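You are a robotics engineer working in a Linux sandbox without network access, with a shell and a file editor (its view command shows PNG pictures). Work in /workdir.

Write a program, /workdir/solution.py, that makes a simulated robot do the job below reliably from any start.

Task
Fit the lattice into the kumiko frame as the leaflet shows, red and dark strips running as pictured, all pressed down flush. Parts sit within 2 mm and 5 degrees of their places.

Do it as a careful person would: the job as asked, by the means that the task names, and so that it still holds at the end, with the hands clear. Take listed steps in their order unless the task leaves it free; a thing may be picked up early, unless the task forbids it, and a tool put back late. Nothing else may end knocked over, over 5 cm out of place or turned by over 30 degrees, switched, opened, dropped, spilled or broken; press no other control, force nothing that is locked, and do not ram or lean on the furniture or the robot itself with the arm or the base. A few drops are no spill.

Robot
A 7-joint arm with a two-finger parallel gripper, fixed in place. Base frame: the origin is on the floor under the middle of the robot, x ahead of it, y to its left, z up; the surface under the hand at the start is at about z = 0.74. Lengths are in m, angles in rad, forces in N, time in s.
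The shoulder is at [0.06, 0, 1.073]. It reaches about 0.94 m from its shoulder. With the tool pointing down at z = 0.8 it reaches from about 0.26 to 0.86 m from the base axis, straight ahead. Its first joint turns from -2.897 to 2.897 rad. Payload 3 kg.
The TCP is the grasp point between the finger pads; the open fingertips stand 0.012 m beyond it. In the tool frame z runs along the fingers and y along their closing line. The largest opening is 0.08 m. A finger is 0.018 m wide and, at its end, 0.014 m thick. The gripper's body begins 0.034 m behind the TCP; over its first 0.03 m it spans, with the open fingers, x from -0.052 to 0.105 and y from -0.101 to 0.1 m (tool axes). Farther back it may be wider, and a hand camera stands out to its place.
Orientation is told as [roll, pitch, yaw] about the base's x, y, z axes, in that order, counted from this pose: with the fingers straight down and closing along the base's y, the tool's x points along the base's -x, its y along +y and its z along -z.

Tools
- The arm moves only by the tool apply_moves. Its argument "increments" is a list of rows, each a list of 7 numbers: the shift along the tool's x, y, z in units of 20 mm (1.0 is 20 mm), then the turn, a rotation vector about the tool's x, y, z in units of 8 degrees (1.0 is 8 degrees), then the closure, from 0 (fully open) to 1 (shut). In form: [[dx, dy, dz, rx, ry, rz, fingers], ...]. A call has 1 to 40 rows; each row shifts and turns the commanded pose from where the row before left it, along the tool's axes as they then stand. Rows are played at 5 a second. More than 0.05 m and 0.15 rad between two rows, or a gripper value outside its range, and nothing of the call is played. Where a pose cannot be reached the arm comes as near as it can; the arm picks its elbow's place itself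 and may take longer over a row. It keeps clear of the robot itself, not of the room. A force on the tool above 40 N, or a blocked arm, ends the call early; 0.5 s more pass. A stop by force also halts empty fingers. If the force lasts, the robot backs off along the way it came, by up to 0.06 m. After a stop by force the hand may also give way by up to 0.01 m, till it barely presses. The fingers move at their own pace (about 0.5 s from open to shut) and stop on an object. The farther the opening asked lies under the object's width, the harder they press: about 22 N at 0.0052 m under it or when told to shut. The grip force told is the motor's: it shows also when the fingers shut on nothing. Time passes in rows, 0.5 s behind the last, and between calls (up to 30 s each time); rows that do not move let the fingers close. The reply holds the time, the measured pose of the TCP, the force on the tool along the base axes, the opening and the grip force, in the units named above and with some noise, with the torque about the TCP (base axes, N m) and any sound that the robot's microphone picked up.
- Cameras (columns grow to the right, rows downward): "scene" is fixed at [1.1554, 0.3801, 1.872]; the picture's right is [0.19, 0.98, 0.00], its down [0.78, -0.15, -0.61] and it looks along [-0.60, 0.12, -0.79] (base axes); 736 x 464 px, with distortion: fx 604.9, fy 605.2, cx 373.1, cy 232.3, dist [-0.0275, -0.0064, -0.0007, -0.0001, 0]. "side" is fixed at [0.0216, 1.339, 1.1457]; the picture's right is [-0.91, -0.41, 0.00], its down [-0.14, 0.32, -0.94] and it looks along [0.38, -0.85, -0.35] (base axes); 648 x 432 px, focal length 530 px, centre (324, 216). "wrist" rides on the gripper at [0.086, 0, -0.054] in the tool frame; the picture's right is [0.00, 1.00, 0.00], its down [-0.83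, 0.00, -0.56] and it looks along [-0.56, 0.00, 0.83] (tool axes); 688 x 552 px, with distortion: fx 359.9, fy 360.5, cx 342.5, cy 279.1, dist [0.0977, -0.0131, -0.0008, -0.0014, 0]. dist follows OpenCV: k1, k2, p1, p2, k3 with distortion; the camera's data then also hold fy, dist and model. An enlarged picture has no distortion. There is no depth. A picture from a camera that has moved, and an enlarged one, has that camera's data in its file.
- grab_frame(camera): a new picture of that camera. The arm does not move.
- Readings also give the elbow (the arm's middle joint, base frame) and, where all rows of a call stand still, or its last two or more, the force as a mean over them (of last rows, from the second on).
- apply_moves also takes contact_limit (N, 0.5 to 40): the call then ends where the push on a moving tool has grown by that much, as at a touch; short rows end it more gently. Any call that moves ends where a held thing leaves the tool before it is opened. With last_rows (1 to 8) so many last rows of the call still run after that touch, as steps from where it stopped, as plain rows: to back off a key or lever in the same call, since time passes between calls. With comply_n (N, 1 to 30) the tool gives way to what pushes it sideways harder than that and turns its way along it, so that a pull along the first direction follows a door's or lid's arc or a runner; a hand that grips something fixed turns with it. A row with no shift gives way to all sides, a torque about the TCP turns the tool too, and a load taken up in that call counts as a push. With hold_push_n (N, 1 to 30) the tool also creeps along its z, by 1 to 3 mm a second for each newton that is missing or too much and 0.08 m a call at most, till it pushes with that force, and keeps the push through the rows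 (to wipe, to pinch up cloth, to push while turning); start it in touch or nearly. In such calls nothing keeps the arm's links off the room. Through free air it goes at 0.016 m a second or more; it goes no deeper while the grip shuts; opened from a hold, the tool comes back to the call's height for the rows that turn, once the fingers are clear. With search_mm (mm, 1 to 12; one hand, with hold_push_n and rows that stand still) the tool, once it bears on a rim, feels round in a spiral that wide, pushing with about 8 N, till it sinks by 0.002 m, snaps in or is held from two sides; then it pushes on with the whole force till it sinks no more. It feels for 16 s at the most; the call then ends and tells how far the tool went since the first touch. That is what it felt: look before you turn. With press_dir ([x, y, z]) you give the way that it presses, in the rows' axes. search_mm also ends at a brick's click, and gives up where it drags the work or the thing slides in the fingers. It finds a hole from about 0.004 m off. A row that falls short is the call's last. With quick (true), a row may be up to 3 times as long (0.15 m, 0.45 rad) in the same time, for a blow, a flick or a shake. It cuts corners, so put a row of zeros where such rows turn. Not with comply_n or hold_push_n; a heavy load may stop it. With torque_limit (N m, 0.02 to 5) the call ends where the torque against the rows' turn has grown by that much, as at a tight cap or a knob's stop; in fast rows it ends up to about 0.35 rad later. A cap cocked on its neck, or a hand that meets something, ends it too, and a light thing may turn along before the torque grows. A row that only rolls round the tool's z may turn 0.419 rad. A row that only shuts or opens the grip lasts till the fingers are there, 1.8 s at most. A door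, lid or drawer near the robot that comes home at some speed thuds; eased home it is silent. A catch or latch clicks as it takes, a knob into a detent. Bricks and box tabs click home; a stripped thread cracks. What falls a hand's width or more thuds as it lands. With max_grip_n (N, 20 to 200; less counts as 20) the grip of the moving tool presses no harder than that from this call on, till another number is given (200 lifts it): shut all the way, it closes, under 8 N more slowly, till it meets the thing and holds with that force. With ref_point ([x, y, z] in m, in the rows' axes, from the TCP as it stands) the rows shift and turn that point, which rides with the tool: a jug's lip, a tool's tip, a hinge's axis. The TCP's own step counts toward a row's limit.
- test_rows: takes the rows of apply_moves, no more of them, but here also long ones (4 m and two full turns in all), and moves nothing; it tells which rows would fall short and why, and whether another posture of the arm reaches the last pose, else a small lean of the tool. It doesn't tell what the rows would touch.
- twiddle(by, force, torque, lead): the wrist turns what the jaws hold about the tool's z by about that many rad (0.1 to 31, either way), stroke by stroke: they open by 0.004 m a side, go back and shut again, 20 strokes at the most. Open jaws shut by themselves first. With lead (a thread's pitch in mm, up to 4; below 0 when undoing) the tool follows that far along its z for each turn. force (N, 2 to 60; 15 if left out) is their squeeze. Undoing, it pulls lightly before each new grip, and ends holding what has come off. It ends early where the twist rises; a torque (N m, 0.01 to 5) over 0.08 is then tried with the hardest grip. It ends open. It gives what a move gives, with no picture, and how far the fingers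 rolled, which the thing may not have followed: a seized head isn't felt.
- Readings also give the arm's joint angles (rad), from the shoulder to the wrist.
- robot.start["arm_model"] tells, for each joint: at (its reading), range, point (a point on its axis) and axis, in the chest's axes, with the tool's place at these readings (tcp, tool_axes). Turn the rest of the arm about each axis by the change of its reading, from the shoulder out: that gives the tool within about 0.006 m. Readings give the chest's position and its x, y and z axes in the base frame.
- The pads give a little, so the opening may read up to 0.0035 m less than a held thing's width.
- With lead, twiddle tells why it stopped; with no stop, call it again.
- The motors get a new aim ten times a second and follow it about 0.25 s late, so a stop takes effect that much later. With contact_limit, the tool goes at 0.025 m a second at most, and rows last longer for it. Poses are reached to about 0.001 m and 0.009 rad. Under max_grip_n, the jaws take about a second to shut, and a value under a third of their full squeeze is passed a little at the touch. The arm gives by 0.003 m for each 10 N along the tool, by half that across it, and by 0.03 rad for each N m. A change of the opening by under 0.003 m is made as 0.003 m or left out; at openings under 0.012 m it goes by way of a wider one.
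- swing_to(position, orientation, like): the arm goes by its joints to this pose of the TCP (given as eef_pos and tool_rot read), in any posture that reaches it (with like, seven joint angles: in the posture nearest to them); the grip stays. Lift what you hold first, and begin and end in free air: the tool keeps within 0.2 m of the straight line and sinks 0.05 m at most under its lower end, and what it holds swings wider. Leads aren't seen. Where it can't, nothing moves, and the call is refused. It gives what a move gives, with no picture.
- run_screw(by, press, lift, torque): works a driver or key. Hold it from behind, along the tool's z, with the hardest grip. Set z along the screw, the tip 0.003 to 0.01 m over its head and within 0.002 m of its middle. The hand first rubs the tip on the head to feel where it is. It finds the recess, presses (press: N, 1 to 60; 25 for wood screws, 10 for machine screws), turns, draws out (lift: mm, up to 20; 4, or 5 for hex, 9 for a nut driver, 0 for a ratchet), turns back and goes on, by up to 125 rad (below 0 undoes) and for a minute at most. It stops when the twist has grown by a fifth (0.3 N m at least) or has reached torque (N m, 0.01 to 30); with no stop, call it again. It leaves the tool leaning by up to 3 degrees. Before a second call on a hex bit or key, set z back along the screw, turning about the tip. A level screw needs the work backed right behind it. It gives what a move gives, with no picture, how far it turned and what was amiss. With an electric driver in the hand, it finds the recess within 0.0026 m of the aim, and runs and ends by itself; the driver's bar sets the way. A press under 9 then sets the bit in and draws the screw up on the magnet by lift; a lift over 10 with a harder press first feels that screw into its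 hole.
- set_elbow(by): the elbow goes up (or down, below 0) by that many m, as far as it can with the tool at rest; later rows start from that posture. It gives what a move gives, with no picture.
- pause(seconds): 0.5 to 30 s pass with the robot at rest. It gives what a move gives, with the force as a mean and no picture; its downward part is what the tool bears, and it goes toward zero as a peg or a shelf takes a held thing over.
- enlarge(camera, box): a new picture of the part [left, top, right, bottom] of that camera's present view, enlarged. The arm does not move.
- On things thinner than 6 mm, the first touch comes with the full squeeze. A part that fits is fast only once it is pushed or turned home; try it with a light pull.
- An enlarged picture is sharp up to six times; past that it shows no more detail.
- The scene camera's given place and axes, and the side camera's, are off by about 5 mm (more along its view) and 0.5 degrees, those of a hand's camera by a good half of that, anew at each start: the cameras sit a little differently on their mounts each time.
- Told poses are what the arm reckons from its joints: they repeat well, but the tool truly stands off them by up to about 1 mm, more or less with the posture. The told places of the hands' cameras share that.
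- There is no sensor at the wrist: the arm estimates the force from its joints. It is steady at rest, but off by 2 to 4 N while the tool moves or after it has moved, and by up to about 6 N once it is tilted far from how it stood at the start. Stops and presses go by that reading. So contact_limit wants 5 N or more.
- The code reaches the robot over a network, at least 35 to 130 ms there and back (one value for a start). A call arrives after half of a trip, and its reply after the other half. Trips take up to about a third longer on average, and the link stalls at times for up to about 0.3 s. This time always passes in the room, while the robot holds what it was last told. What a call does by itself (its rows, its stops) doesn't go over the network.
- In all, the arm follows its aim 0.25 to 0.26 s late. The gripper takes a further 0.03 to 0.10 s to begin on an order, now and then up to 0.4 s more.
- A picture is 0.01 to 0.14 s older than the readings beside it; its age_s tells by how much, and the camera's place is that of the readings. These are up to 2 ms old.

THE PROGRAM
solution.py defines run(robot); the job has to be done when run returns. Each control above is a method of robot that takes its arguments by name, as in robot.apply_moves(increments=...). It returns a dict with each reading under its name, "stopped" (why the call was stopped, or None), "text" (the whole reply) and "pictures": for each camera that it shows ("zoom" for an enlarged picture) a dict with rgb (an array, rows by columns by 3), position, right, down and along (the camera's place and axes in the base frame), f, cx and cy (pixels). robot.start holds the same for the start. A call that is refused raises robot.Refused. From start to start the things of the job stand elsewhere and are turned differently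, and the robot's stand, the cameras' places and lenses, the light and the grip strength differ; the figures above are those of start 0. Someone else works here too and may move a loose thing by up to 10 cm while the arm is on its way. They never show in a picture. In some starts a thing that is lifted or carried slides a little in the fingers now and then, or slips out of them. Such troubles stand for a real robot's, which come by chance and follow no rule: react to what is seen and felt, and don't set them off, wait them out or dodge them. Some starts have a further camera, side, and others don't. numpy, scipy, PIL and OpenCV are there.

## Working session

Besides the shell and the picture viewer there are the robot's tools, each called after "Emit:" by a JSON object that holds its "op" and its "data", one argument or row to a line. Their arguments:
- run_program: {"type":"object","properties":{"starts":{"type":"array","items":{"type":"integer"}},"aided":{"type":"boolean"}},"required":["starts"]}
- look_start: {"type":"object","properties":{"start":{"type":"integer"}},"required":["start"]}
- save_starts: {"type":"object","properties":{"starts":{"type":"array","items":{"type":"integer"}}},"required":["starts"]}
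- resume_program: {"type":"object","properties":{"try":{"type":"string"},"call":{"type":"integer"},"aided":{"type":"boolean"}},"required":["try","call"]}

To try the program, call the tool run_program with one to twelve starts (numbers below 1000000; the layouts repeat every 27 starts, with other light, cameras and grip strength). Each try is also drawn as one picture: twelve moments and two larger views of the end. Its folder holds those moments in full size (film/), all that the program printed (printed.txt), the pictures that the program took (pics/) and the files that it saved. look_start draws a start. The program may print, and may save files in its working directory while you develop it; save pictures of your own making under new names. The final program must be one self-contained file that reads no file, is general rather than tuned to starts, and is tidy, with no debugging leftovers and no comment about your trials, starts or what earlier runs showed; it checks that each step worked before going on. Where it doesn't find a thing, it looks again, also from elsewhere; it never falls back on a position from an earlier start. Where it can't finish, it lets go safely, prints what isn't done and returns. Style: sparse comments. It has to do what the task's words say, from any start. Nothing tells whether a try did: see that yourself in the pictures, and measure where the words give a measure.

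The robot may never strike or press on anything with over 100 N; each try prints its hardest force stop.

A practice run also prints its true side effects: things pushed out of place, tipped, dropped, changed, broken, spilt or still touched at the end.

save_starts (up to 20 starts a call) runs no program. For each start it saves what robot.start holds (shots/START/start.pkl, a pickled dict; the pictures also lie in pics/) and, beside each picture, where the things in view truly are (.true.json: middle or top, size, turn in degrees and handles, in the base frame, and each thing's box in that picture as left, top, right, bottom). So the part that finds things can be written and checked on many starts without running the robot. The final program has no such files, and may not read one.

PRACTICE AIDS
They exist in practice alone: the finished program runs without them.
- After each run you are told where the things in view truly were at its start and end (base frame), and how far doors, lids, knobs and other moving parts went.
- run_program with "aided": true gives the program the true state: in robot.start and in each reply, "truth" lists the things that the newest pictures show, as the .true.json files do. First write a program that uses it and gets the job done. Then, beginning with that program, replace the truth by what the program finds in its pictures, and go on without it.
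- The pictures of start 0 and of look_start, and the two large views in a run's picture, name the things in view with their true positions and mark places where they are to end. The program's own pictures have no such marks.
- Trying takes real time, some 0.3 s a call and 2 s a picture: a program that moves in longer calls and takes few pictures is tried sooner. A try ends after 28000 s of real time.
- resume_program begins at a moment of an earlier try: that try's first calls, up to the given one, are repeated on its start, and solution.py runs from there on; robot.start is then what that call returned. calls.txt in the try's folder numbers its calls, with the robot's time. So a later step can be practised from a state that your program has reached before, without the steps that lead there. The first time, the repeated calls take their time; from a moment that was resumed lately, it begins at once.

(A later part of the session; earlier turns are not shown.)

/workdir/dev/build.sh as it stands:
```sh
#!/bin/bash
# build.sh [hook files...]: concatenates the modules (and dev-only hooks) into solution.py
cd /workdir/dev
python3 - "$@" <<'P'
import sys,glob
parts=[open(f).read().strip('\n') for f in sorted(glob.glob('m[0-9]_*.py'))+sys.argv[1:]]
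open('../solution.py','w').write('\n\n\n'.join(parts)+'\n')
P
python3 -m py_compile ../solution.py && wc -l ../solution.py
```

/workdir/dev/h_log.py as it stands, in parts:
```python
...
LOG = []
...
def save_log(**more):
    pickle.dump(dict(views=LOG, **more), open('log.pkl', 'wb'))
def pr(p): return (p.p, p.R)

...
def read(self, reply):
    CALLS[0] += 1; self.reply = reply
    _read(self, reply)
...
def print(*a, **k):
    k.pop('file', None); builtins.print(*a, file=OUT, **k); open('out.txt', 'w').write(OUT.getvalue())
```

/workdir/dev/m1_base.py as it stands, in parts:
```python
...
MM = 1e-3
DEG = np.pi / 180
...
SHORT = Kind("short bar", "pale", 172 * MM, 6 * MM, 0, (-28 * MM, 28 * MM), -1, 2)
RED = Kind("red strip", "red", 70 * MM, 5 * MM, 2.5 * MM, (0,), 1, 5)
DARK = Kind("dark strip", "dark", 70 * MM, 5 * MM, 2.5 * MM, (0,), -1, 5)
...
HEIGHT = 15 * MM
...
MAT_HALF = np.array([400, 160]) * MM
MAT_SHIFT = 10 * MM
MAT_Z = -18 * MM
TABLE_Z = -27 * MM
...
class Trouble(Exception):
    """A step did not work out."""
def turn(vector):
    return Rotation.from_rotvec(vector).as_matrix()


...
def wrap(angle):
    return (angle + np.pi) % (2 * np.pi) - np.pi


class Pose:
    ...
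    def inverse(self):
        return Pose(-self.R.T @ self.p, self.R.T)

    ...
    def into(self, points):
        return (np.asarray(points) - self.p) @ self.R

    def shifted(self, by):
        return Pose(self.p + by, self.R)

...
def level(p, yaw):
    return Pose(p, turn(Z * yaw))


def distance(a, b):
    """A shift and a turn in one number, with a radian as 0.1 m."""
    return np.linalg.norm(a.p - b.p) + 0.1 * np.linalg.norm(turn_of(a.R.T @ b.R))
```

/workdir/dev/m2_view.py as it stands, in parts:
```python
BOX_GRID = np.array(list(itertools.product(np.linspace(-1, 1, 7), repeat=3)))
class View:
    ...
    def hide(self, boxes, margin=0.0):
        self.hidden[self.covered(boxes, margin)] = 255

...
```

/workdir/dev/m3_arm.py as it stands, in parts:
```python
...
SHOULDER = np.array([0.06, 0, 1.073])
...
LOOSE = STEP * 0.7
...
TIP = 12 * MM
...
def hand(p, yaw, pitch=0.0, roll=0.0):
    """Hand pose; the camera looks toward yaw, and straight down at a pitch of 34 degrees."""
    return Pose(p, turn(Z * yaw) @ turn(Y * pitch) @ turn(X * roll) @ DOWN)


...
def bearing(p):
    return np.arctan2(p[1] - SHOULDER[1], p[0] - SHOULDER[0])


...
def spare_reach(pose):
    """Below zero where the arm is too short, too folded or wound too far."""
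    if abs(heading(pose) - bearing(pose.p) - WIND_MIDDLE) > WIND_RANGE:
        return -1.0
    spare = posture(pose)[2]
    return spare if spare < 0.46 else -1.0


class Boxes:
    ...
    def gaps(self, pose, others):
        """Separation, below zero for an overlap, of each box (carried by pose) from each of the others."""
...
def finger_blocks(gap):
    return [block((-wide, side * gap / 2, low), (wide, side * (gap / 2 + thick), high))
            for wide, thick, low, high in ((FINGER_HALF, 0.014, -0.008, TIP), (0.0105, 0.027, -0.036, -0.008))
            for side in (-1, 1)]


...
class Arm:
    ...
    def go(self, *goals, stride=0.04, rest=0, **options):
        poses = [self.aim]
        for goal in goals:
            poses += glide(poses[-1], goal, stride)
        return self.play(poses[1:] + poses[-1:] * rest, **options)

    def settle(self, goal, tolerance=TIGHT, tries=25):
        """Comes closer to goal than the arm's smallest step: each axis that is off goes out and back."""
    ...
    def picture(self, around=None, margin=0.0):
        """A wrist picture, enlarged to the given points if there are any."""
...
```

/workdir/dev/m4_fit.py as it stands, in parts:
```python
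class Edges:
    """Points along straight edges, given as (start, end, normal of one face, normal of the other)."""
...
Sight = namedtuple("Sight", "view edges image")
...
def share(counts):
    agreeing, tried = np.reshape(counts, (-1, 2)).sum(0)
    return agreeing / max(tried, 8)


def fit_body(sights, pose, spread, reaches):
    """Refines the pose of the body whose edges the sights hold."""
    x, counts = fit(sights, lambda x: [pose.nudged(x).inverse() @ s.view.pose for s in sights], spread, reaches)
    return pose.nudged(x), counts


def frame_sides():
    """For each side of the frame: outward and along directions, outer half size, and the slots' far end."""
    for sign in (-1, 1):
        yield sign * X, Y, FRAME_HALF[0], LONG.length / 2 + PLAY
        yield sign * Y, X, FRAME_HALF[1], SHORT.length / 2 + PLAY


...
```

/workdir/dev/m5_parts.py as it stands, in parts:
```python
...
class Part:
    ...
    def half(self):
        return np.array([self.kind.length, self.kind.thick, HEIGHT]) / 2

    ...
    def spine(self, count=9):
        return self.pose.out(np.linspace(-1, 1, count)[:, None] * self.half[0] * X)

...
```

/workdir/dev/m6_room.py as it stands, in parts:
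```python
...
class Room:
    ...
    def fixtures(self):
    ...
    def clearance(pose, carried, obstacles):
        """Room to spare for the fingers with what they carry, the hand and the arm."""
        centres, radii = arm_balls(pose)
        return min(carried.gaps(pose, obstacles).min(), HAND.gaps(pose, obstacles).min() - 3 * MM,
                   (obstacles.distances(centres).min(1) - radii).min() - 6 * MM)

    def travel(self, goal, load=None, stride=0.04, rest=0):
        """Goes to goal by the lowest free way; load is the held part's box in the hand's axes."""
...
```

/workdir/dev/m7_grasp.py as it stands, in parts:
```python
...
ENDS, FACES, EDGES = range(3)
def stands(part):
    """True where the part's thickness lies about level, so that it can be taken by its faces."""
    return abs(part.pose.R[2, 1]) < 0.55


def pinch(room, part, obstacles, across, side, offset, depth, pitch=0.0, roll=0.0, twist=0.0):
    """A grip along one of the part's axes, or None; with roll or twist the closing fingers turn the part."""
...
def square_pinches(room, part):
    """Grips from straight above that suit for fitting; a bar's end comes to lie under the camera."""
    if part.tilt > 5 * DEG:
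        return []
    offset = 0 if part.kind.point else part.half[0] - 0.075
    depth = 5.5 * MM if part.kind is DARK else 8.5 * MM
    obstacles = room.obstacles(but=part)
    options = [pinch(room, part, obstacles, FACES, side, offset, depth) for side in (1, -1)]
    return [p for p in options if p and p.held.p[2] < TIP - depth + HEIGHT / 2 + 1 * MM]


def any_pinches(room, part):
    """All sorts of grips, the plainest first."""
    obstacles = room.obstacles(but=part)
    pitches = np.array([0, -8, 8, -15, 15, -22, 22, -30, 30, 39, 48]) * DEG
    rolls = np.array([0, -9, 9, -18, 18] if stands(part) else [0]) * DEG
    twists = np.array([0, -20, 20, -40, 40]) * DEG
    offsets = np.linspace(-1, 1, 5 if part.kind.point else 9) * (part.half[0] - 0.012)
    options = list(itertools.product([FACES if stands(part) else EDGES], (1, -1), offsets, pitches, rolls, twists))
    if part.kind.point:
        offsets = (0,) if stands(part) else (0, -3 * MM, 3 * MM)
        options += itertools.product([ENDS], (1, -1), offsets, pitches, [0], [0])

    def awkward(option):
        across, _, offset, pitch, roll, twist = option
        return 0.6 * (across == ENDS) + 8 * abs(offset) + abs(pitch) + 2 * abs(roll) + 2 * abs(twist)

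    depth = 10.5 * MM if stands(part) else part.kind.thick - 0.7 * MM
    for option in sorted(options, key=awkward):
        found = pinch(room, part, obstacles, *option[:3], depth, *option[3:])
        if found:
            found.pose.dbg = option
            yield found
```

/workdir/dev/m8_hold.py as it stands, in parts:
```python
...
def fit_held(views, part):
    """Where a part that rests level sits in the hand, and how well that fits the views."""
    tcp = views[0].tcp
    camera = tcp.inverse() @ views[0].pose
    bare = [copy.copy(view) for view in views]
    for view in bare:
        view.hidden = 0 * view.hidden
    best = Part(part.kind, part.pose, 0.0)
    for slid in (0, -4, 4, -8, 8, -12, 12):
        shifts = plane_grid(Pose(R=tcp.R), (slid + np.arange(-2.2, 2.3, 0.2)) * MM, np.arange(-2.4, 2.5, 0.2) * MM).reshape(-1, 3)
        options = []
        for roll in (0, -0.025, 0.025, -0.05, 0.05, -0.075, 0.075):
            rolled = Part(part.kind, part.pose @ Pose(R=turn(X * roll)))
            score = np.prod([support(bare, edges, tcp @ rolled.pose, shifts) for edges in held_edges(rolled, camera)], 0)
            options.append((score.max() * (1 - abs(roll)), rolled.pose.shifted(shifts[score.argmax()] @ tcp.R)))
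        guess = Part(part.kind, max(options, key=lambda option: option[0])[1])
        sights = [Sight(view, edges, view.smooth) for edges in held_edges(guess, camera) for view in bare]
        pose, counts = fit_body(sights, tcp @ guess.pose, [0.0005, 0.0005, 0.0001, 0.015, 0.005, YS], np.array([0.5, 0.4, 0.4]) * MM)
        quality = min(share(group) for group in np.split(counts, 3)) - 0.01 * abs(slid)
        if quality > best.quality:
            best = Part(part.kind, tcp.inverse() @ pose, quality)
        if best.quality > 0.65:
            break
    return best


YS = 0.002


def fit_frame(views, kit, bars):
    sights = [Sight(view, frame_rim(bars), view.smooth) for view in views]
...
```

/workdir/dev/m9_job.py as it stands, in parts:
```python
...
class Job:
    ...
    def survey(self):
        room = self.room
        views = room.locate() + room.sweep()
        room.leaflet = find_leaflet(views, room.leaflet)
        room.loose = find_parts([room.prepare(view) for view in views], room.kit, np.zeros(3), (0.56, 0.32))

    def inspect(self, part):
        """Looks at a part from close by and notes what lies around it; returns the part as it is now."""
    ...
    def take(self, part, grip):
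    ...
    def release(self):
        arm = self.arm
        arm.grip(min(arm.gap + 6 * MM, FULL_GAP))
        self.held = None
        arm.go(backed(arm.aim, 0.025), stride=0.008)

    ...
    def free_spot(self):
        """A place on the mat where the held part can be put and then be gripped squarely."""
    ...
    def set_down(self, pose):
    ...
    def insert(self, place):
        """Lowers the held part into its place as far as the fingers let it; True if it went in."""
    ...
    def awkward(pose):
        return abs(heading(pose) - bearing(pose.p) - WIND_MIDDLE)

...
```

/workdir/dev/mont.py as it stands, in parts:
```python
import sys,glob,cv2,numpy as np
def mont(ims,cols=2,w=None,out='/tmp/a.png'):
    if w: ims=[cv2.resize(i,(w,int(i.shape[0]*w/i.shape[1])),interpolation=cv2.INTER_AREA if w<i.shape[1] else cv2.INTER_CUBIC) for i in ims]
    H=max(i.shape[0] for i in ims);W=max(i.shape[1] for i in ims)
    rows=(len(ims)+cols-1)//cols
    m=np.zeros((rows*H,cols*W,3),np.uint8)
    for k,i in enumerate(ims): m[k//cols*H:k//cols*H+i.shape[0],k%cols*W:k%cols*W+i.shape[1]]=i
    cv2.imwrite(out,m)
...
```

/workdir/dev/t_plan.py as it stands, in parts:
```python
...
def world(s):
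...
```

```bash
cd /workdir/dev; cat m9_job.py h_log.py h_run.py dv.py t_plan.py
```

```text
def places():
    """The lattice in kit axes, in the order of the leaflet."""
    z, cell = -HEIGHT / 2, (OPENING_HALF + BAR_AT + LONG.thick / 2) / 2
    found = [Part(LONG, level((0, at, z), 0)) for at in (-BAR_AT, BAR_AT)]
    found += [Part(SHORT, level((at, 0, z), 90 * DEG)) for at in (-BAR_AT, BAR_AT)]
    for kind, slant in ((RED, 45 * DEG), (DARK, -45 * DEG)):
        for u, v in ((0, 0), (1, 1), (-1, 1), (-1, -1), (1, -1)):
            found.append(Part(kind, level((u * cell, v * cell, z), slant * (1 if u == v else -1))))
    return found


HALF_TURN = level((0, 0, 0), np.pi)


def backed(pose, by):
    return pose @ Pose(-by * Z)


class Job:
    def __init__(self, robot):
        self.arm = Arm(robot)
        self.room = Room(self.arm)
        self.held = None

    def survey(self):
        room = self.room
        views = room.locate() + room.sweep()
        room.leaflet = find_leaflet(views, room.leaflet)
        room.loose = find_parts([room.prepare(view) for view in views], room.kit, np.zeros(3), (0.56, 0.32))

    def inspect(self, part):
        """Looks at a part from close by and notes what lies around it; returns the part as it is now."""
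        room, centre = self.room, part.pose.p
        along = turn(Z * part.pose.yaw)
        height = 0.13 if part.kind.point else 0.19
        views = []
        for x, y in ((-0.02, -0.06), (0.05, 0), (-0.02, 0.06)):
            views += room.view(centre + along @ (x, y, height), centre, 0.45)
        found = find_parts([room.prepare(view) for view in views], room.kit, room.kit.into(centre), (0.13, 0.13))
        found = [p for p in found if np.linalg.norm(p.pose.p - centre) < 0.1]
        room.loose = found + [p for p in room.loose if p is not part and not any(p.overlaps(new) for new in found)]
        same = [p for p in found if p.kind is part.kind]
        if not same:
            raise Trouble(f"the {part.kind.name} is not where it was")
        return min(same, key=lambda p: np.linalg.norm(p.pose.p - centre))

    def take(self, part, grip):
        arm, room = self.arm, self.room
        arm.opening = grip.gap
        room.travel(backed(grip.pose, 0.025), rest=1)
        view = arm.picture()
        _, counts = fit_body([Sight(view, OUTLINES[part.kind], view.smooth)], part.pose,
                             [0.001, 0.001, 0.0005, 0.03, 0.01, 0.01], np.array([1.5, 1, 0.8]) * MM)
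        if share(counts) < 0.4:
            raise Trouble(f"the {part.kind.name} has moved")
        arm.settle(backed(grip.pose, 0.02), LOOSE)
        arm.go(grip.pose, stride=0.005, contact_limit=6)
        if np.linalg.norm(arm.tcp.p - grip.pose.p) > 2.5 * MM:
            raise Trouble("the fingers met something")
        arm.grip(0)
        arm.grip(0)
        if abs(arm.gap + 0.7 * MM - 2 * part.half[grip.across]) > 1.5 * MM:
            raise Trouble(f"the {part.kind.name} is not in the fingers")
        slip = arm.tcp.into(grip.pose.p) * (1, 0, 1)
        self.held = Part(part.kind, grip.held.shifted(slip))
        room.loose.remove(part)
        if not arm.go(arm.aim.shifted(Z * 0.025), stride=0.008):
            raise Trouble(f"stopped while lifting: {arm.stopped}")

    def release(self):
        arm = self.arm
        arm.grip(min(arm.gap + 6 * MM, FULL_GAP))
        self.held = None
        arm.go(backed(arm.aim, 0.025), stride=0.008)

    def can_set_down(self, pose, obstacles):
        goal = pose @ self.held.pose.inverse()
        fingers = Boxes(finger_blocks(self.arm.gap + 8 * MM))
        return spare_reach(goal) > 5 * MM and self.room.clearance(goal.shifted(Z * MM), fingers, obstacles) > 0.5 * MM

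    def free_spot(self):
        """A place on the mat where the held part can be put and then be gripped squarely."""
        room, held = self.room, self.held
        obstacles, now = room.obstacles(), self.arm.tcp @ held.pose
        roll = round(np.arctan2(now.R[2, 1], now.R[2, 2]) / (90 * DEG)) * 90 * DEG
        rise = HEIGHT / 2 if stands(Part(held.kind, now)) else held.half[1]
        yaws = now.yaw - room.kit.yaw + np.arange(-6, 6) * 30 * DEG
        spots = [room.kit @ level((u, v, MAT_Z + rise), yaw) @ Pose(R=turn(X * roll))
                 for u, v, yaw in itertools.product(np.arange(-0.36, 0.37, 0.03), np.arange(-0.13, 0.12, 0.03), yaws)]
        for margin in (0.03, 0.015, 0.006):
            zone = Boxes([(Pose(Z * 0.005), (held.half[0] + margin / 2, 0.012 + margin, 0.003))])
            for spot in sorted(spots, key=lambda spot: distance(spot, now)):
                flat, part = level(spot.p, spot.yaw), Part(held.kind, spot)
                corners = room.kit.into(flat.out(BOX_GRID[::6] * (held.half + 0.008)))
                if (floor_level(corners) == MAT_Z).all() and zone.gaps(flat, obstacles).min() > 0 \
                        and self.can_set_down(spot, obstacles) and any(
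                            spare_reach(grip.pose) > 0.015 and room.clearance(grip.pose, zone, obstacles) > -1
                            for grip in square_pinches(room, Part(held.kind, level(spot.p, spot.yaw)))):
                    return spot
        raise Trouble("no free spot on the mat")

    def set_down(self, pose):
        arm, room, held = self.arm, self.room, self.held
        goal = pose @ held.pose.inverse()
        room.travel(goal.shifted(Z * 0.02), held.box)
        arm.settle(goal.shifted(Z * 0.012), LOOSE)
        arm.go(goal.shifted(-Z * 0.005), stride=0.002, contact_limit=6)
        if arm.tcp.p[2] > goal.p[2] + 5 * MM:
            raise Trouble("something lies where the part was to go")
        self.release()
        room.loose.append(Part(held.kind, pose))

    def fetch(self, kind):
        """Gets a part of this kind into the fingers, upright and gripped squarely."""
        room = self.room
        for _ in range(8):
            parts = [part for part in room.loose if part.kind is kind]
            part = self.inspect(min(parts, key=lambda p: (not square_pinches(room, p), p.tilt)))
            grips = square_pinches(room, part)
            if grips:
                return self.take(part, min(grips, key=lambda grip: self.awkward(grip.pose)))
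            grip = next(any_pinches(room, part), None)
            if grip is None:
                raise Trouble(f"no way to grip the {kind.name}")
            print('stage', kind.name, grip.pose.dbg)
            self.take(part, grip)
            self.set_down(self.free_spot())

    def rest_on_rim(self, seat):
        """Rests the part just beside its seat, which levels it, and measures it and the frame there."""
        arm, room, held = self.arm, self.room, self.held
        aside = 4.5 * MM if held.kind.point else 8 * MM
        resting = room.kit @ seat @ Pose([0, aside, HEIGHT])
        goal = resting @ held.pose.inverse()
        room.travel(goal.shifted(Z * 0.012), held.box)
        arm.settle(goal.shifted(Z * 0.008), LOOSE)
        if arm.go(goal.shifted(-Z * 0.008), stride=0.002, contact_limit=9):
            raise Trouble("the part did not touch the frame")
        arm.play([arm.aim] * 2)
        views = [arm.picture()]
        body = arm.tcp @ held.pose
        views.append(arm.picture(arm.tcp.out(held.pose.p + X * held.half[0])[None], 0.018))
        for view in views:
            view.hide([(body, held.half + (0.006, 0.001, 0.003))], 1.5 * MM)
        kit, quality = fit_frame(views, room.kit, [room.kit.into(part.pose.p) for part in room.fitted[:4]])
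        local = kit.inverse() @ body
        body = kit @ level((*local.p[:2], HEIGHT / 2), local.yaw)
        self.held = fit_held(views, Part(held.kind, arm.tcp.inverse() @ body))
        self.note = '%.2f %.2f %s' % (quality, self.held.quality, np.round((self.held.pose.p - held.pose.p) * 1e3, 1))
        if quality < 0.5 or self.held.quality < 0.25:
            raise Trouble("the part or the frame is not seen clearly")
        return kit

    def insert(self, place):
        """Lowers the held part into its place as far as the fingers let it; True if it went in."""
        arm, room = self.arm, self.room
        seats = [place.pose, place.pose @ HALF_TURN]
        seat = min(seats, key=lambda s: self.awkward(room.kit @ s @ self.held.pose.inverse()))
        kit = self.rest_on_rim(seat)
        goal = kit @ seat @ self.held.pose.inverse()
        arm.go(arm.aim.shifted(Z * 4 * MM), stride=0.002)
        arm.settle(goal.shifted(Z * (HEIGHT + 2 * MM)))
        e0 = goal.inverse() @ arm.tcp
        arm.go(goal.shifted(-Z * 4 * MM), stride=0.0015, contact_limit=10)
        e = goal.inverse() @ arm.tcp
        print(place.kind.name, self.note, 'hover', np.round(e0.p * 1e3, 2), 'end', np.round(e.p * 1e3, 2), [arm.reply[k] for k in arm.reply if 'sound' in k], CALLS, len(LOG))
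        arm.picture()
        return e.p[2] > -7 * MM

    @staticmethod
    def awkward(pose):
        return abs(heading(pose) - bearing(pose.p) - WIND_MIDDLE)

    def press(self, place):
        """Presses on a place with the shut fingers; returns how far it stands proud."""
        arm, room = self.arm, self.room
        top = room.kit.out(place.pose.p * (1, 1, 0))
        pose = hand(top + Z * TIP, heading(arm.aim))
        arm.opening = 0
        arm.go(pose.shifted(Z * 0.02), rest=2)
        arm.go(pose.shifted(-Z * 0.008), stride=0.002, contact_limit=15)
        proud = arm.tcp.p[2] - pose.p[2]
        print('   press', round(proud * 1e3, 2), arm.force, arm.reply.get('sounds'))
        arm.go(pose.shifted(Z * 0.02))
        return proud
import pickle, time, traceback
np.set_printoptions(suppress=True, linewidth=200, precision=3)
LOG = []
_framed = Arm.framed
def framed(self, picture):
    view = _framed(self, picture)
    view.n = len(LOG)
    LOG.append(dict(pic={k: v for k, v in picture.items() if k != 'rgb'}, png=cv2.imencode('.png', picture['rgb'])[1], tcp=(self.tcp.p, self.tcp.R), gap=self.gap, mount=self.mount.copy()))
    return view
Arm.framed = framed
def save_log(**more):
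    pickle.dump(dict(views=LOG, **more), open('log.pkl', 'wb'))
def pr(p): return (p.p, p.R)

CALLS = [0]
_read = Arm.read
def read(self, reply):
    CALLS[0] += 1; self.reply = reply
    _read(self, reply)
Arm.read = read
import builtins, io
OUT = io.StringIO()
def print(*a, **k):
    k.pop('file', None); builtins.print(*a, file=OUT, **k); open('out.txt', 'w').write(OUT.getvalue())
def run(robot):
    job = Job(robot); room, arm = job.room, job.arm
    try:
        job.survey()
        for place in places():
            job.fetch(place.kind)
            for _ in range(4):
                if job.insert(place): break
                arm.go(arm.aim.shifted(Z * .015), stride=.004)
            else: raise Trouble('no fit')
            job.release()
            job.press(place)
            room.fitted.append(Part(place.kind, room.kit @ place.pose))
        room.travel(hand(room.kit.p + Z * .13, heading(arm.aim), 20 * DEG)); arm.picture()
    except Exception:
        print(traceback.format_exc())
    save_log(kit=pr(room.kit), leaflet=pr(room.leaflet), mount=arm.mount)
import sys,glob,json,pickle,os,re,time
import numpy as np,cv2
np.set_printoptions(suppress=True,linewidth=200,precision=3)
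sys.path.insert(0,'/workdir/dev')
from mont import mont
def load(g):
    for f in sorted(glob.glob('/workdir/dev/m[0-9]_*.py')): exec(compile(open(f).read(),f,'exec'),g)
def start(s): return pickle.load(open(f'/workdir/shots/{s}/start.pkl','rb'))
def truth(s):
    T={}
    for f in glob.glob(f'/workdir/shots/{s%27}/pics/*.true.json'):
        for t in json.load(open(f))['things']: T[(t['name'],tuple(t['centre']))]=t
    return list(T.values())
def rundir(n): return glob.glob(f'/workdir/runs/{n:03d}_*')[0]
def pic(run,n,cam='*'):
    f=glob.glob(f'{rundir(run)}/pics/{n:03d}_{cam}.png')[0]
    p=json.load(open(f[:-3]+'json'));p['rgb']=cv2.imread(f)[:,:,::-1].copy();return p
def loadlog(g,n,s):
    L=pickle.load(open(f'/workdir/runs/{n:03d}_start{s}/log.pkl','rb'))
    a=g['Arm'].__new__(g['Arm']);V=[]
    for e in L['views']:
        a.mount=L.get('mount',e['mount']);a.tcp=g['Pose'](*e['tcp']);a.gap=e['gap']
        p=dict(e['pic']);p['rgb']=cv2.imdecode(e['png'],1);v=a.framed(p);v.gap=a.gap;v.tag=e.get('tag');V.append(v)
    return L,V,a
from t_parts import *
def world(s):
    T=truth(s);st=start(s)
    room=Room(Arm.__new__(Arm));k=find_kit(View(st['pictures']['scene']),(.5,.1),.75)
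    A=k.p[1]>.2
    c=min([(.403,.566),(.474,.495),(.544,.424)] if A else [(x,y) for x in (.665,.715) for y in (-.015,-.065,-.115)],key=lambda c:np.linalg.norm(k.p[:2]-c))
    room.kit=level((*c,.767),135*DEG if A else -90*DEG);room.leaflet=room.kit@Pose([0,.19,TABLE_Z])
    for t in T:
        if 'leaflet' in t['name']: room.leaflet=level((*t['centre'][:2],.74),t['yaw']*DEG)@Pose([0,-.0945,0])
    for t in T:
        if t['name'] in NAME:
            kind=NAME[t['name']];p=level(t['centre'],t['yaw']*DEG);roll=90*DEG if t['tilt']>45 else 0
            ends=floor_level(room.kit.into(Part(kind,p).spine(2)));pitch=0
            if t['tilt'] not in (0,90):
                pitch=-np.sign(ends[1]-ends[0])*(t['tilt']*DEG if t['tilt']<45 else np.arcsin((t['foot_top_z'][1]-.74-.007)/kind.length))
            room.loose.append(Part(kind,p@Pose(R=turn(Y*pitch)@turn(X*roll))))
    return room
if __name__=='__main__':
  for s in range(27):
    room=world(s);t0=time.time();out=[]
    for kind in KINDS:
      todo=[p for p in room.loose if p.kind is kind]
      for p in sorted(todo,key=lambda p:not square_pinches(room,p)):
        if not square_pinches(room,p):
            g=next(any_pinches(room,p),None);u,v,_=room.kit.into(p.pose.p)
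            if g is None or g.across!=1 or g.pose.dbg[5] or abs(g.pose.dbg[3])>.5: out.append(f"{kind.name[:4]} t{p.tilt/DEG:.0f} u{u:.2f} v{v:.2f} r{np.linalg.norm((p.pose.p-SHOULDER)[:2]):.2f}: "+('%s o%d p%d r%d t%d'%('EFD'[g.across],g.pose.dbg[2]*1e3,*np.round(np.array(g.pose.dbg[3:])/DEG)) if g else 'NONE'))
        room.loose.remove(p)
    print(s,'%.0fs'%(time.time()-t0),' | '.join(out))
```

```bash
cd /workdir/dev
python3 - <<'E'
import re
s=open('m7_grasp.py').read()
s=s.replace("depth = 5.5 * MM if part.kind is DARK else 8.5 * MM","depth = 7.5 * MM if part.kind is DARK else 8.5 * MM")
s=s.replace('''def any_pinches(room, part):''','''def flat_pinches(room, part):
    """Grips from straight above across the middle of a part that lies flat."""
    if abs(part.pose.R[2, 1]) < np.cos(5 * DEG):
        return []
    obstacles = room.obstacles(but=part)
    options = [pinch(room, part, obstacles, EDGES, side, 0, part.kind.thick - 0.7 * MM) for side in (1, -1)]
    return [p for p in options if p and p.held.p[2] < TIP - part.half[1] + 1.6 * MM]


def any_pinches(room, part):''')
open('m7_grasp.py','w').write(s)
s=open('m8_hold.py').read()
s=s.replace("0.005, YS]","0.005, 0.002]").replace("YS = 0.002\n\n\n","")
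open('m8_hold.py','w').write(s)
s=open('m9_job.py').read()
s=s.replace('''    def fetch(self, kind):''','''    def ledges(self, kind, face_up):
        """Poses of a flat part on the mat's edge, its lower edge sticking out past its balance."""
        for out, along, *_ in frame_sides():
            room_along = along[:2] @ MAT_HALF - kind.length / 2 - 0.01
            for at in np.linspace(-room_along, room_along, int(room_along / 0.015) + 1):
                p = out * (abs(out[:2]) @ MAT_HALF + OVERHANG) + at * along + (0, MAT_SHIFT, MAT_Z + kind.thick / 2)
                yield self.room.kit @ Pose(p, np.stack([np.cross(face_up * Z, -out), face_up * Z, -out], 1))

    def free_ledge(self, held, now):
        room = self.room
        obstacles, fingers = room.obstacles(), Boxes(finger_blocks(HEIGHT + 10 * MM))
        others = Boxes([part.box for part in room.loose] + room.fixtures()[2:])
        body = Boxes([(Pose(), held.half + (0.008, 0.005, 0.015))])
        for ledge in sorted(self.ledges(held.kind, np.sign(now.R[2, 1])), key=lambda ledge: distance(ledge, now)):
            goal = ledge @ held.pose.inverse()
            if spare_reach(goal) > 0.015 and room.clearance(goal.shifted(Z * 4 * MM), fingers, obstacles) > 3 * MM \\
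                    and body.gaps(ledge, others).min() > 0:
                return ledge
        raise Trouble("no free place at the mat's edge")

    def stand_up(self):
        """Lets the flat part tip over the mat's edge between the fingers and takes it again, upright."""
        arm, room, held = self.arm, self.room, self.held
        ledge = self.free_ledge(held, arm.tcp @ held.pose)
        room.travel((ledge @ held.pose.inverse()).shifted(Z * 0.025), held.box, rest=1)
        view = arm.picture()
        view.hide([(arm.tcp @ held.pose, held.half)], 2 * MM)
        out = -ledge.R[:, 2]
        brink = Pose(ledge.p - OVERHANG * out - Z * held.half[1], np.stack([np.cross(out, Z), out, Z], 1))
        found, counts = fit_body([Sight(view, BRINK, view.smooth)], brink, [1e-4, 0.003, 1e-4, 1e-3, 1e-3, 0.005],
                                 np.array([3, 2, 1]) * MM)
        print('brink', np.round(brink.into(found.p) * 1e3, 2), np.round((found.yaw - brink.yaw) / DEG, 2), counts, len(LOG))
        if share(counts) > 0.5:
            ledge = found @ brink.inverse() @ ledge
        goal = ledge @ held.pose.inverse()
        arm.settle(goal.shifted(Z * 4 * MM), LOOSE / 2)
        arm.go(goal.shifted(-Z * 4 * MM), stride=0.002, contact_limit=5)
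        z = arm.tcp.p[2] - goal.p[2]
        arm.settle(goal.shifted(Z * (z + 0.6 * MM)), LOOSE / 2)
        arm.grip(HEIGHT + 4.5 * MM)
        arm.picture(ledge.p[None], 0.04)
        arm.grip(0)
        arm.grip(0)
        arm.picture(ledge.p[None], 0.04)
        print('stand_up', held.kind.name, 'touch', round(z * 1e3, 2), 'at', np.round(goal.into(arm.tcp.p) * 1e3, 2), 'gap', arm.gap)
        if abs(arm.gap + 0.7 * MM - held.kind.thick) > 1.5 * MM:
            self.release()
            raise Trouble(f"the {held.kind.name} did not stand up")
        upright = level(ledge.p + Z * (TABLE_Z - MAT_Z - held.half[1] + HEIGHT / 2), ledge.yaw)
        self.held = Part(held.kind, goal.inverse() @ upright)
        arm.go(arm.aim.shifted(Z * 0.03), stride=0.008)

    def fetch(self, kind):''')
s=s.replace('''HALF_TURN = level((0, 0, 0), np.pi)
''','''HALF_TURN = level((0, 0, 0), np.pi)
OVERHANG = 3 * MM
BRINK = Edges([(-0.1 * X, 0.1 * X, Y, Z)], 3 * MM)
''')
s=s.replace('''            grip = next(any_pinches(room, part), None)
''','''            grips = flat_pinches(room, part)
            if grips:
                self.take(part, min(grips, key=lambda grip: self.awkward(grip.pose)))
                self.stand_up()
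                self.set_down(self.free_spot())
                continue
            grip = next(any_pinches(room, part), None)
''')
s=s.replace("return e.p[2] > -7 * MM","return e.p[2] > -10 * MM")
open('m9_job.py','w').write(s)
E
cat > h_flip.py <<'E'
def run(robot):
    global OVERHANG
    job = Job(robot); room, arm = job.room, job.arm
    try:
        job.survey()
        todo = [p for p in room.loose if not stands(p) and flat_pinches(room, p)]
        print(len(todo), 'flat of', len(room.loose))
        for part in todo[:3]:
            try:
                part = job.inspect(min(room.loose, key=lambda p: np.linalg.norm(p.pose.p - part.pose.p)))
                job.take(part, min(flat_pinches(room, part), key=lambda grip: job.awkward(grip.pose)))
                job.stand_up()
                job.set_down(job.free_spot())
                part = job.inspect(room.loose[-1])
                print('after', part.tilt / DEG, part.quality)
            except Trouble as e:
                print('trouble', e)
    except Exception:
        print(traceback.format_exc())
    save_log(kit=pr(room.kit), leaflet=pr(room.leaflet), mount=arm.mount)
E
./build.sh h_log.py h_flip.py
python3 - <<'E'
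import sys; sys.path.insert(0,'/workdir/dev')
from t_plan import *
for s in range(27):
    room=world(s)
    print(s,[(p.kind.name[:4],len(flat_pinches(room,p))) for p in room.loose if not stands(p)])
E
```

```text
1431 ../solution.py
0 []
1 []
2 [('shor', 0)]
3 [('shor', 0)]
4 [('dark', 0)]
5 []
6 []
7 [('dark', 0)]
8 []
9 [('dark', 0)]
10 [('dark', 0)]
11 [('red ', 0)]
12 []
13 [('red ', 0)]
14 []
15 []
16 [('red ', 0), ('dark', 0)]
17 []
18 [('shor', 0)]
19 []
20 [('red ', 0)]
21 []
22 [('dark', 0)]
23 [('red ', 0)]
24 [('dark', 0)]
25 [('red ', 0)]
26 [('long', 0)]
```

```bash
cd /workdir/dev; python3 - <<'E'
import sys; sys.path.insert(0,'/workdir/dev')
from t_plan import *
for s in range(27):
    room=world(s)
    for p in room.loose:
        if not stands(p):
            l=room.kit.inverse()@p.pose; g=next(any_pinches(room,p),None)
            ends=room.kit.into(p.spine(2))
            print(s,p.kind.name,np.round(l.p*1e3),'yaw %.0f tilt %.0f pitch %.1f r %.3f'%(l.yaw/DEG,p.tilt/DEG,p.pose.R[2,0]/DEG,np.linalg.norm((p.pose.p-SHOULDER)[:2])),np.round(ends[:,:2]*1e3).tolist(), 'rel %.0f'%(wrap(2*(p.pose.yaw-bearing(p.pose.p)))/2/DEG), g and '%s o%d p%d r%d t%d'%('EFD'[g.across],g.pose.dbg[2]*1e3,*np.round(np.array(g.pose.dbg[3:])/DEG)))
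E
```

```text
2 short bar [324. 182. -17.] yaw 21 tilt 90 pitch -4.3 r 0.539 [[244.0, 152.0], [404.0, 213.0]] rel 80 D o0 p-8 r0 t0
3 short bar [303. 182. -18.] yaw -163 tilt 90 pitch 4.0 r 0.529 [[385.0, 207.0], [221.0, 157.0]] rel 77 D o0 p0 r0 t0
4 dark strip [243. 181. -18.] yaw -133 tilt 90 pitch 9.0 r 0.844 [[267.0, 206.0], [219.0, 156.0]] rel -22 D o23 p-15 r0 t40
7 dark strip [ 228. -167.  -19.] yaw -58 tilt 90 pitch -8.2 r 0.830 [[209.0, -137.0], [246.0, -196.0]] rel 19 D o23 p-8 r0 t0
9 dark strip [349. 183. -25.] yaw 177 tilt 90 pitch 0.0 r 0.613 [[384.0, 181.0], [314.0, 185.0]] rel 46 E o0 p-8 r0 t0
10 dark strip [299. 184. -25.] yaw 7 tilt 90 pitch 0.0 r 0.869 [[264.0, 180.0], [334.0, 188.0]] rel -58 None
11 red strip [-287.  187.  -25.] yaw 1 tilt 90 pitch 0.0 r 0.837 [[-322.0, 186.0], [-252.0, 188.0]] rel 72 None
13 red strip [-260. -166.  -25.] yaw 166 tilt 90 pitch 0.0 r 0.834 [[-226.0, -175.0], [-293.0, -158.0]] rel -90 None
16 red strip [-241.  183.  -18.] yaw 123 tilt 90 pitch -9.0 r 0.856 [[-222.0, 154.0], [-260.0, 212.0]] rel 21 D o23 p-15 r0 t-20
16 dark strip [ 285. -169.  -19.] yaw -47 tilt 90 pitch -7.4 r 0.599 [[261.0, -144.0], [309.0, -194.0]] rel 79 D o-11 p0 r0 t0
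18 short bar [419.  23. -24.] yaw -84 tilt 90 pitch 0.0 r 0.724 [[410.0, 109.0], [428.0, -62.0]] rel -25 D o55 p8 r0 t0
20 red strip [-267.  183.  -25.] yaw -8 tilt 90 pitch 0.0 r 0.813 [[-302.0, 188.0], [-232.0, 178.0]] rel 68 None
22 dark strip [ 274. -168.  -19.] yaw 34 tilt 90 pitch 7.4 r 0.585 [[245.0, -187.0], [303.0, -149.0]] rel -14 D o11 p0 r0 t0
23 red strip [-288. -161.  -25.] yaw -177 tilt 90 pitch 0.0 r 0.836 [[-253.0, -159.0], [-323.0, -162.0]] rel -71 None
24 dark strip [ 262. -164.  -18.] yaw -128 tilt 90 pitch -9.0 r 0.580 [[283.0, -137.0], [241.0, -191.0]] rel 3 D o0 p0 r0 t0
25 red strip [-271.  197.  -25.] yaw -149 tilt 90 pitch 0.0 r 0.817 [[-241.0, 215.0], [-301.0, 179.0]] rel -70 None
26 long bar [-322.  185.  -18.] yaw 164 tilt 90 pitch -3.4 r 0.529 [[-233.0, 160.0], [-412.0, 211.0]] rel -76 D o0 p0 r0 t0
```

```bash
cd /workdir/dev; cat > t_map.py <<'E'
from t_plan import *
import sys
def draw(room,title=''):
    im=np.full((300,520,3),235,np.uint8)
    def px(P):
        q=room.kit.into(P); return np.c_[260+q[:,0]*500,170-q[:,1]*500]
    def box(b,c,t=1):
        pts=px(b[0].out(BOX_GRID*b[1])).astype(np.float32)
        cv2.polylines(im,[np.round(cv2.convexHull(pts)*8).astype(np.int32)],True,c,t,cv2.LINE_AA,3)
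    for b in room.fixtures()[1:]: box(b,(120,120,120))
    for p in room.loose: box(p.box,{'pale':(0,160,200),'red':(0,0,220),'dark':(20,20,20)}[p.kind.colour],1 if stands(p) else 2)
    for r in (.8,.87):
        a=np.linspace(-2,2,200); cv2.polylines(im,[np.round(px(SHOULDER+r*np.c_[np.cos(a),np.sin(a),0*a])).astype(np.int32)],False,(200,100,0),1,cv2.LINE_AA)
    cv2.putText(im,title,(5,20),0,.6,(0,0,0),2)
    return im
if __name__=='__main__':
    ims=[draw(world(int(s)),s) for s in sys.argv[1:]]
    while len(ims)%3: ims.append(ims[0]*0)
    cv2.imwrite('/tmp/a.png',np.vstack([np.hstack(ims[i:i+3]) for i in range(0,len(ims),3)]))
E
rm -f /tmp/a.png; python3 t_map.py 4 6 9 14 22 10 11 13 25
```

```text
(no output)
```

View /tmp/a.png

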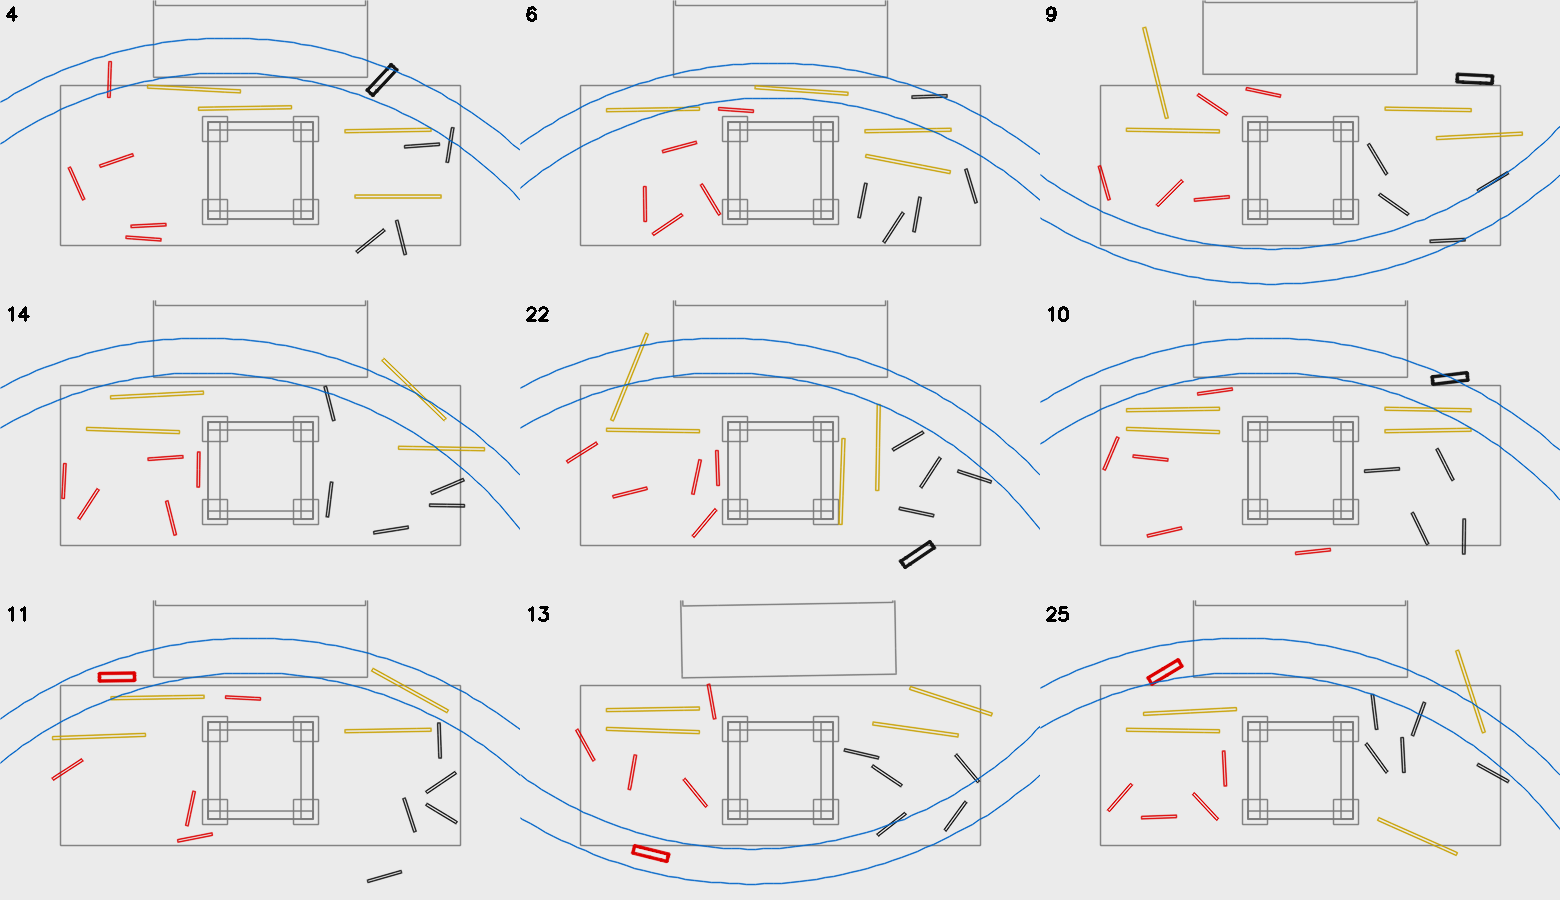

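```bash
cd /workdir/dev; cat > h_flip.py <<'E'
def run(robot):
    global OVERHANG
    job = Job(robot); room, arm = job.room, job.arm
    def topple(part):
        job.take(part, min(square_pinches(room, part), key=lambda grip: job.awkward(grip.pose)))
        spot = job.free_spot()
        goal = spot @ Pose(Z * 3 * MM, turn(X * 27 * DEG)) @ job.held.pose.inverse()
        room.travel(goal.shifted(Z * .02), job.held.box)
        arm.go(goal, stride=.003, contact_limit=6)
        arm.grip(.04); kind = job.held.kind; job.held = None
        arm.go(arm.aim.shifted(Z * .03))
        room.loose.append(Part(kind, spot))
        return job.inspect(room.loose[-1])
    try:
        job.survey()
        if abs(room.kit.p[1]) < .2:
            arm.opening = 0
            spot = room.kit.out([0, -.22, TABLE_Z]); yaw = room.kit.yaw + np.pi / 2
            room.travel(hand(spot + Z * .06, yaw))
            for pitch, roll in ((0, 0), (-10, 0), (-20, 0), (20, 0), (35, 0), (0, 10), (0, 20), (0, 0)):
                pose = hand(spot, yaw + (np.pi / 2 if roll else 0), pitch * DEG, roll * DEG)
                low = lambda t: min(t.out([(x, y, TIP) for x in (-.009, .009) for y in (-.014, .014)])[:, 2]) - spot[2]
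                pose = pose.shifted(-Z * low(pose))
                arm.go(pose.shifted(Z * .012), rest=1)
                arm.go(pose.shifted(-Z * .008), stride=.002, contact_limit=6)
                print('touch', pitch, roll, round(low(arm.tcp) * 1e3, 2), arm.force)
                arm.go(pose.shifted(Z * .03))
        for kind in (RED, SHORT):
            part = min((p for p in room.loose if p.kind is kind and square_pinches(room, p)), key=lambda p: np.linalg.norm(p.pose.p - SHOULDER))
            part = job.inspect(part)
            for OVERHANG in np.array([3, 2, 4]) * MM:
                try:
                    if part.tilt < .1: part = topple(part)
                    print('flat', part.tilt / DEG, part.quality, 'overhang', OVERHANG)
                    job.take(part, min(flat_pinches(room, part), key=lambda grip: job.awkward(grip.pose)))
                    job.stand_up()
                    job.set_down(job.free_spot())
                    part = job.inspect(room.loose[-1])
                    print('after', part.tilt / DEG, part.quality)
                except (Trouble, ValueError) as e:
                    print('trouble', e); break
    except Exception:
        print(traceback.format_exc())
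    save_log(kit=pr(room.kit), leaflet=pr(room.leaflet), mount=arm.mount)
E
./build.sh h_log.py h_flip.py
```

```text
1455 ../solution.py
```

Emit:
{"op": "run_program", "data": {
  "starts": [19,12],
  "aided": true
}}

```text
start 19: the program ran to its end; ended at 334 s after 258 calls; force stops 1, the hardest at 40 N; side effects: none; picture: runs/017_start19/film.png
truly, at the start (base frame, m): long lattice bar middle [0.802, 0.037, 0.756], turned 78.0 degrees; short lattice bar middle [0.666, -0.303, 0.756], turned -16.0 degrees; long lattice bar middle [0.745, 0.14, 0.756], turned -91.0 degrees; short lattice bar middle [0.739, -0.446, 0.756], turned 74.0 degrees; red padauk strip middle [0.69, 0.075, 0.756], turned -86.0 degrees; dark walnut strip middle [0.557, -0.365, 0.756], turned 5.0 degrees; red padauk strip middle [0.666, 0.219, 0.756], turned 52.0 degrees; dark walnut strip middle [0.523, -0.427, 0.756], turned 65.0 degrees; red padauk strip middle [0.615, 0.229, 0.756], turned -101.0 degrees; dark walnut strip middle [0.533, -0.163, 0.756], turned -92.0 degrees; red padauk strip middle [0.564, 0.05, 0.756], turned -169.0 degrees; dark walnut strip middle [0.666, -0.5, 0.756], turned -43.0 degrees; red padauk strip middle [0.632, 0.148, 0.756], turned 159.0 degrees; dark walnut strip middle [0.644, -0.392, 0.756], turned 163.0 degrees; oak kumiko frame middle [0.665, -0.115, 0.758], turned -90.0 degrees; kumiko kit board middle [0.675, -0.115, 0.748], turned -90.0 degrees
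truly, at the end (base frame, m): long lattice bar middle [0.802, 0.037, 0.756], turned 78.0 degrees; short lattice bar middle [0.535, 0.094, 0.756], turned 91.0 degrees; long lattice bar middle [0.745, 0.14, 0.756], turned -92.0 degrees; short lattice bar middle [0.739, -0.446, 0.756], turned 74.0 degrees; red padauk strip middle [0.69, 0.075, 0.756], turned -86.0 degrees; dark walnut strip middle [0.557, -0.365, 0.756], turned 5.0 degrees; red padauk strip middle [0.666, 0.219, 0.756], turned 52.0 degrees; dark walnut strip middle [0.523, -0.427, 0.756], turned 65.0 degrees; red padauk strip middle [0.615, 0.229, 0.756], turned -101.0 degrees; dark walnut strip middle [0.533, -0.163, 0.756], turned -91.0 degrees; red padauk strip middle [0.494, 0.053, 0.742], turned -88.0 degrees; dark walnut strip middle [0.666, -0.5, 0.756], turned -43.0 degrees; red padauk strip middle [0.632, 0.148, 0.756], turned 159.0 degrees; dark walnut strip middle [0.647, -0.383, 0.751], turned 163.0 degrees; oak kumiko frame middle [0.665, -0.115, 0.758], turned -90.0 degrees; kumiko kit board middle [0.675, -0.115, 0.748], turned -90.0 degrees

start 12: the program ran to its end; ended at 85 s after 57 calls; force stops 0; side effects: none; picture: runs/017_start12/film.png
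truly, at the start (base frame, m): long lattice bar middle [0.646, 0.083, 0.756], turned 170.0 degrees; short lattice bar middle [0.278, 0.518, 0.756], turned 134.0 degrees; long lattice bar middle [0.668, 0.187, 0.756], turned 134.0 degrees; short lattice bar middle [0.282, 0.578, 0.756], turned -29.0 degrees; red padauk strip middle [0.661, 0.272, 0.756], turned 139.0 degrees; dark walnut strip middle [0.369, 0.403, 0.756], turned 98.0 degrees; red padauk strip middle [0.668, 0.305, 0.756], turned 144.0 degrees; dark walnut strip middle [0.359, 0.709, 0.756], turned 118.0 degrees; red padauk strip middle [0.853, 0.173, 0.756], turned 12.0 degrees; dark walnut strip middle [0.285, 0.68, 0.756], turned 132.0 degrees; red padauk strip middle [0.842, 0.319, 0.756], turned -83.0 degrees; dark walnut strip middle [0.492, 0.662, 0.756], turned -61.0 degrees; red padauk strip middle [0.781, 0.216, 0.756], turned -54.0 degrees; dark walnut strip middle [0.374, 0.752, 0.756], turned -50.0 degrees; kumiko leaflet middle [0.345, 0.219, 0.873], turned 134.0 degrees; oak kumiko frame middle [0.544, 0.424, 0.758], turned 135.0 degrees
truly, at the end (base frame, m): long lattice bar middle [0.646, 0.083, 0.756], turned 170.0 degrees; short lattice bar middle [0.278, 0.518, 0.756], turned 134.0 degrees; long lattice bar middle [0.668, 0.188, 0.756], turned 134.0 degrees; short lattice bar middle [0.282, 0.578, 0.756], turned -29.0 degrees; red padauk strip middle [0.661, 0.272, 0.756], turned 139.0 degrees; dark walnut strip middle [0.369, 0.403, 0.756], turned 98.0 degrees; red padauk strip middle [0.668, 0.305, 0.756], turned 144.0 degrees; dark walnut strip middle [0.358, 0.709, 0.756], turned 118.0 degrees; red padauk strip middle [0.853, 0.173, 0.756], turned 12.0 degrees; dark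 walnut strip middle [0.285, 0.68, 0.756], turned 132.0 degrees; red padauk strip middle [0.842, 0.319, 0.756], turned -83.0 degrees; dark walnut strip middle [0.492, 0.662, 0.756], turned -61.0 degrees; red padauk strip middle [0.756, 0.214, 0.751], turned -55.0 degrees; dark walnut strip middle [0.374, 0.752, 0.756], turned -50.0 degrees; oak kumiko frame middle [0.544, 0.424, 0.758], turned 135.0 degrees; kumiko kit board middle [0.537, 0.417, 0.748], turned 135.0 degrees
```

```bash
cd /workdir; ls runs | tail -3; tail -n 60 runs/017*/out.txt
```

```text
016_start19
017_start12
017_start19
==> runs/017_start12/out.txt <==
flat 24.80151371632973 0.517904953145917 overhang 0.003
trouble min() iterable argument is empty
trouble min() iterable argument is empty

==> runs/017_start19/out.txt <==
touch 0 0 1.97 [1.3 1.9 1.8]
touch -10 0 0.65 [ 1.4  0.8 -0.1]
touch -20 0 0.38 [0.3 0.8 0.9]
touch 20 0 0.71 [1.1 1.3 1. ]
touch 35 0 0.43 [0.8 1.6 2. ]
touch 0 10 0.5 [1.9 0.6 1.9]
touch 0 20 2.97 [1.1 1.1 2. ]
touch 0 0 0.62 [1.1 1.  0.9]
flat 90.24774397108897 0.7805987981867379 overhang 0.003
brink [ 0.    0.22 -0.  ] -0.03 [[19 24]] 21
stand_up red strip touch 0.31 at [-0.47 -0.13 -2.61] gap 0.0043
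after 0.12589261318579548 0.8528408042796531
flat 89.78876231968007 0.7464327213571926 overhang 0.002
brink [-0.    0.23 -0.  ] -0.07 [[23 23]] 32
stand_up red strip touch -0.02 at [-0.19 -0.46 -1.68] gap 0.0043
after 0.14254903590031603 0.8020152371590071
flat 89.82311507268129 0.8048491676630185 overhang 0.004
brink [-0.    0.22 -0.  ] 0.01 [[23 23]] 43
stand_up red strip touch 1.09 at [-0.31 -0.27 -1.59] gap 0.0
trouble the red strip did not stand up
flat 91.46466471081219 0.8141158974145641 overhang 0.003
brink [ 0.   -0.75  0.  ] 0.01 [[1 1]] 54
stand_up short bar touch -0.22 at [ 0.09  0.2  -0.38] gap 0.0047
after 179.80270778456915 0.7565678154777807
flat 179.80270778456915 0.7565678154777807 overhang 0.002
trouble min() iterable argument is empty
```

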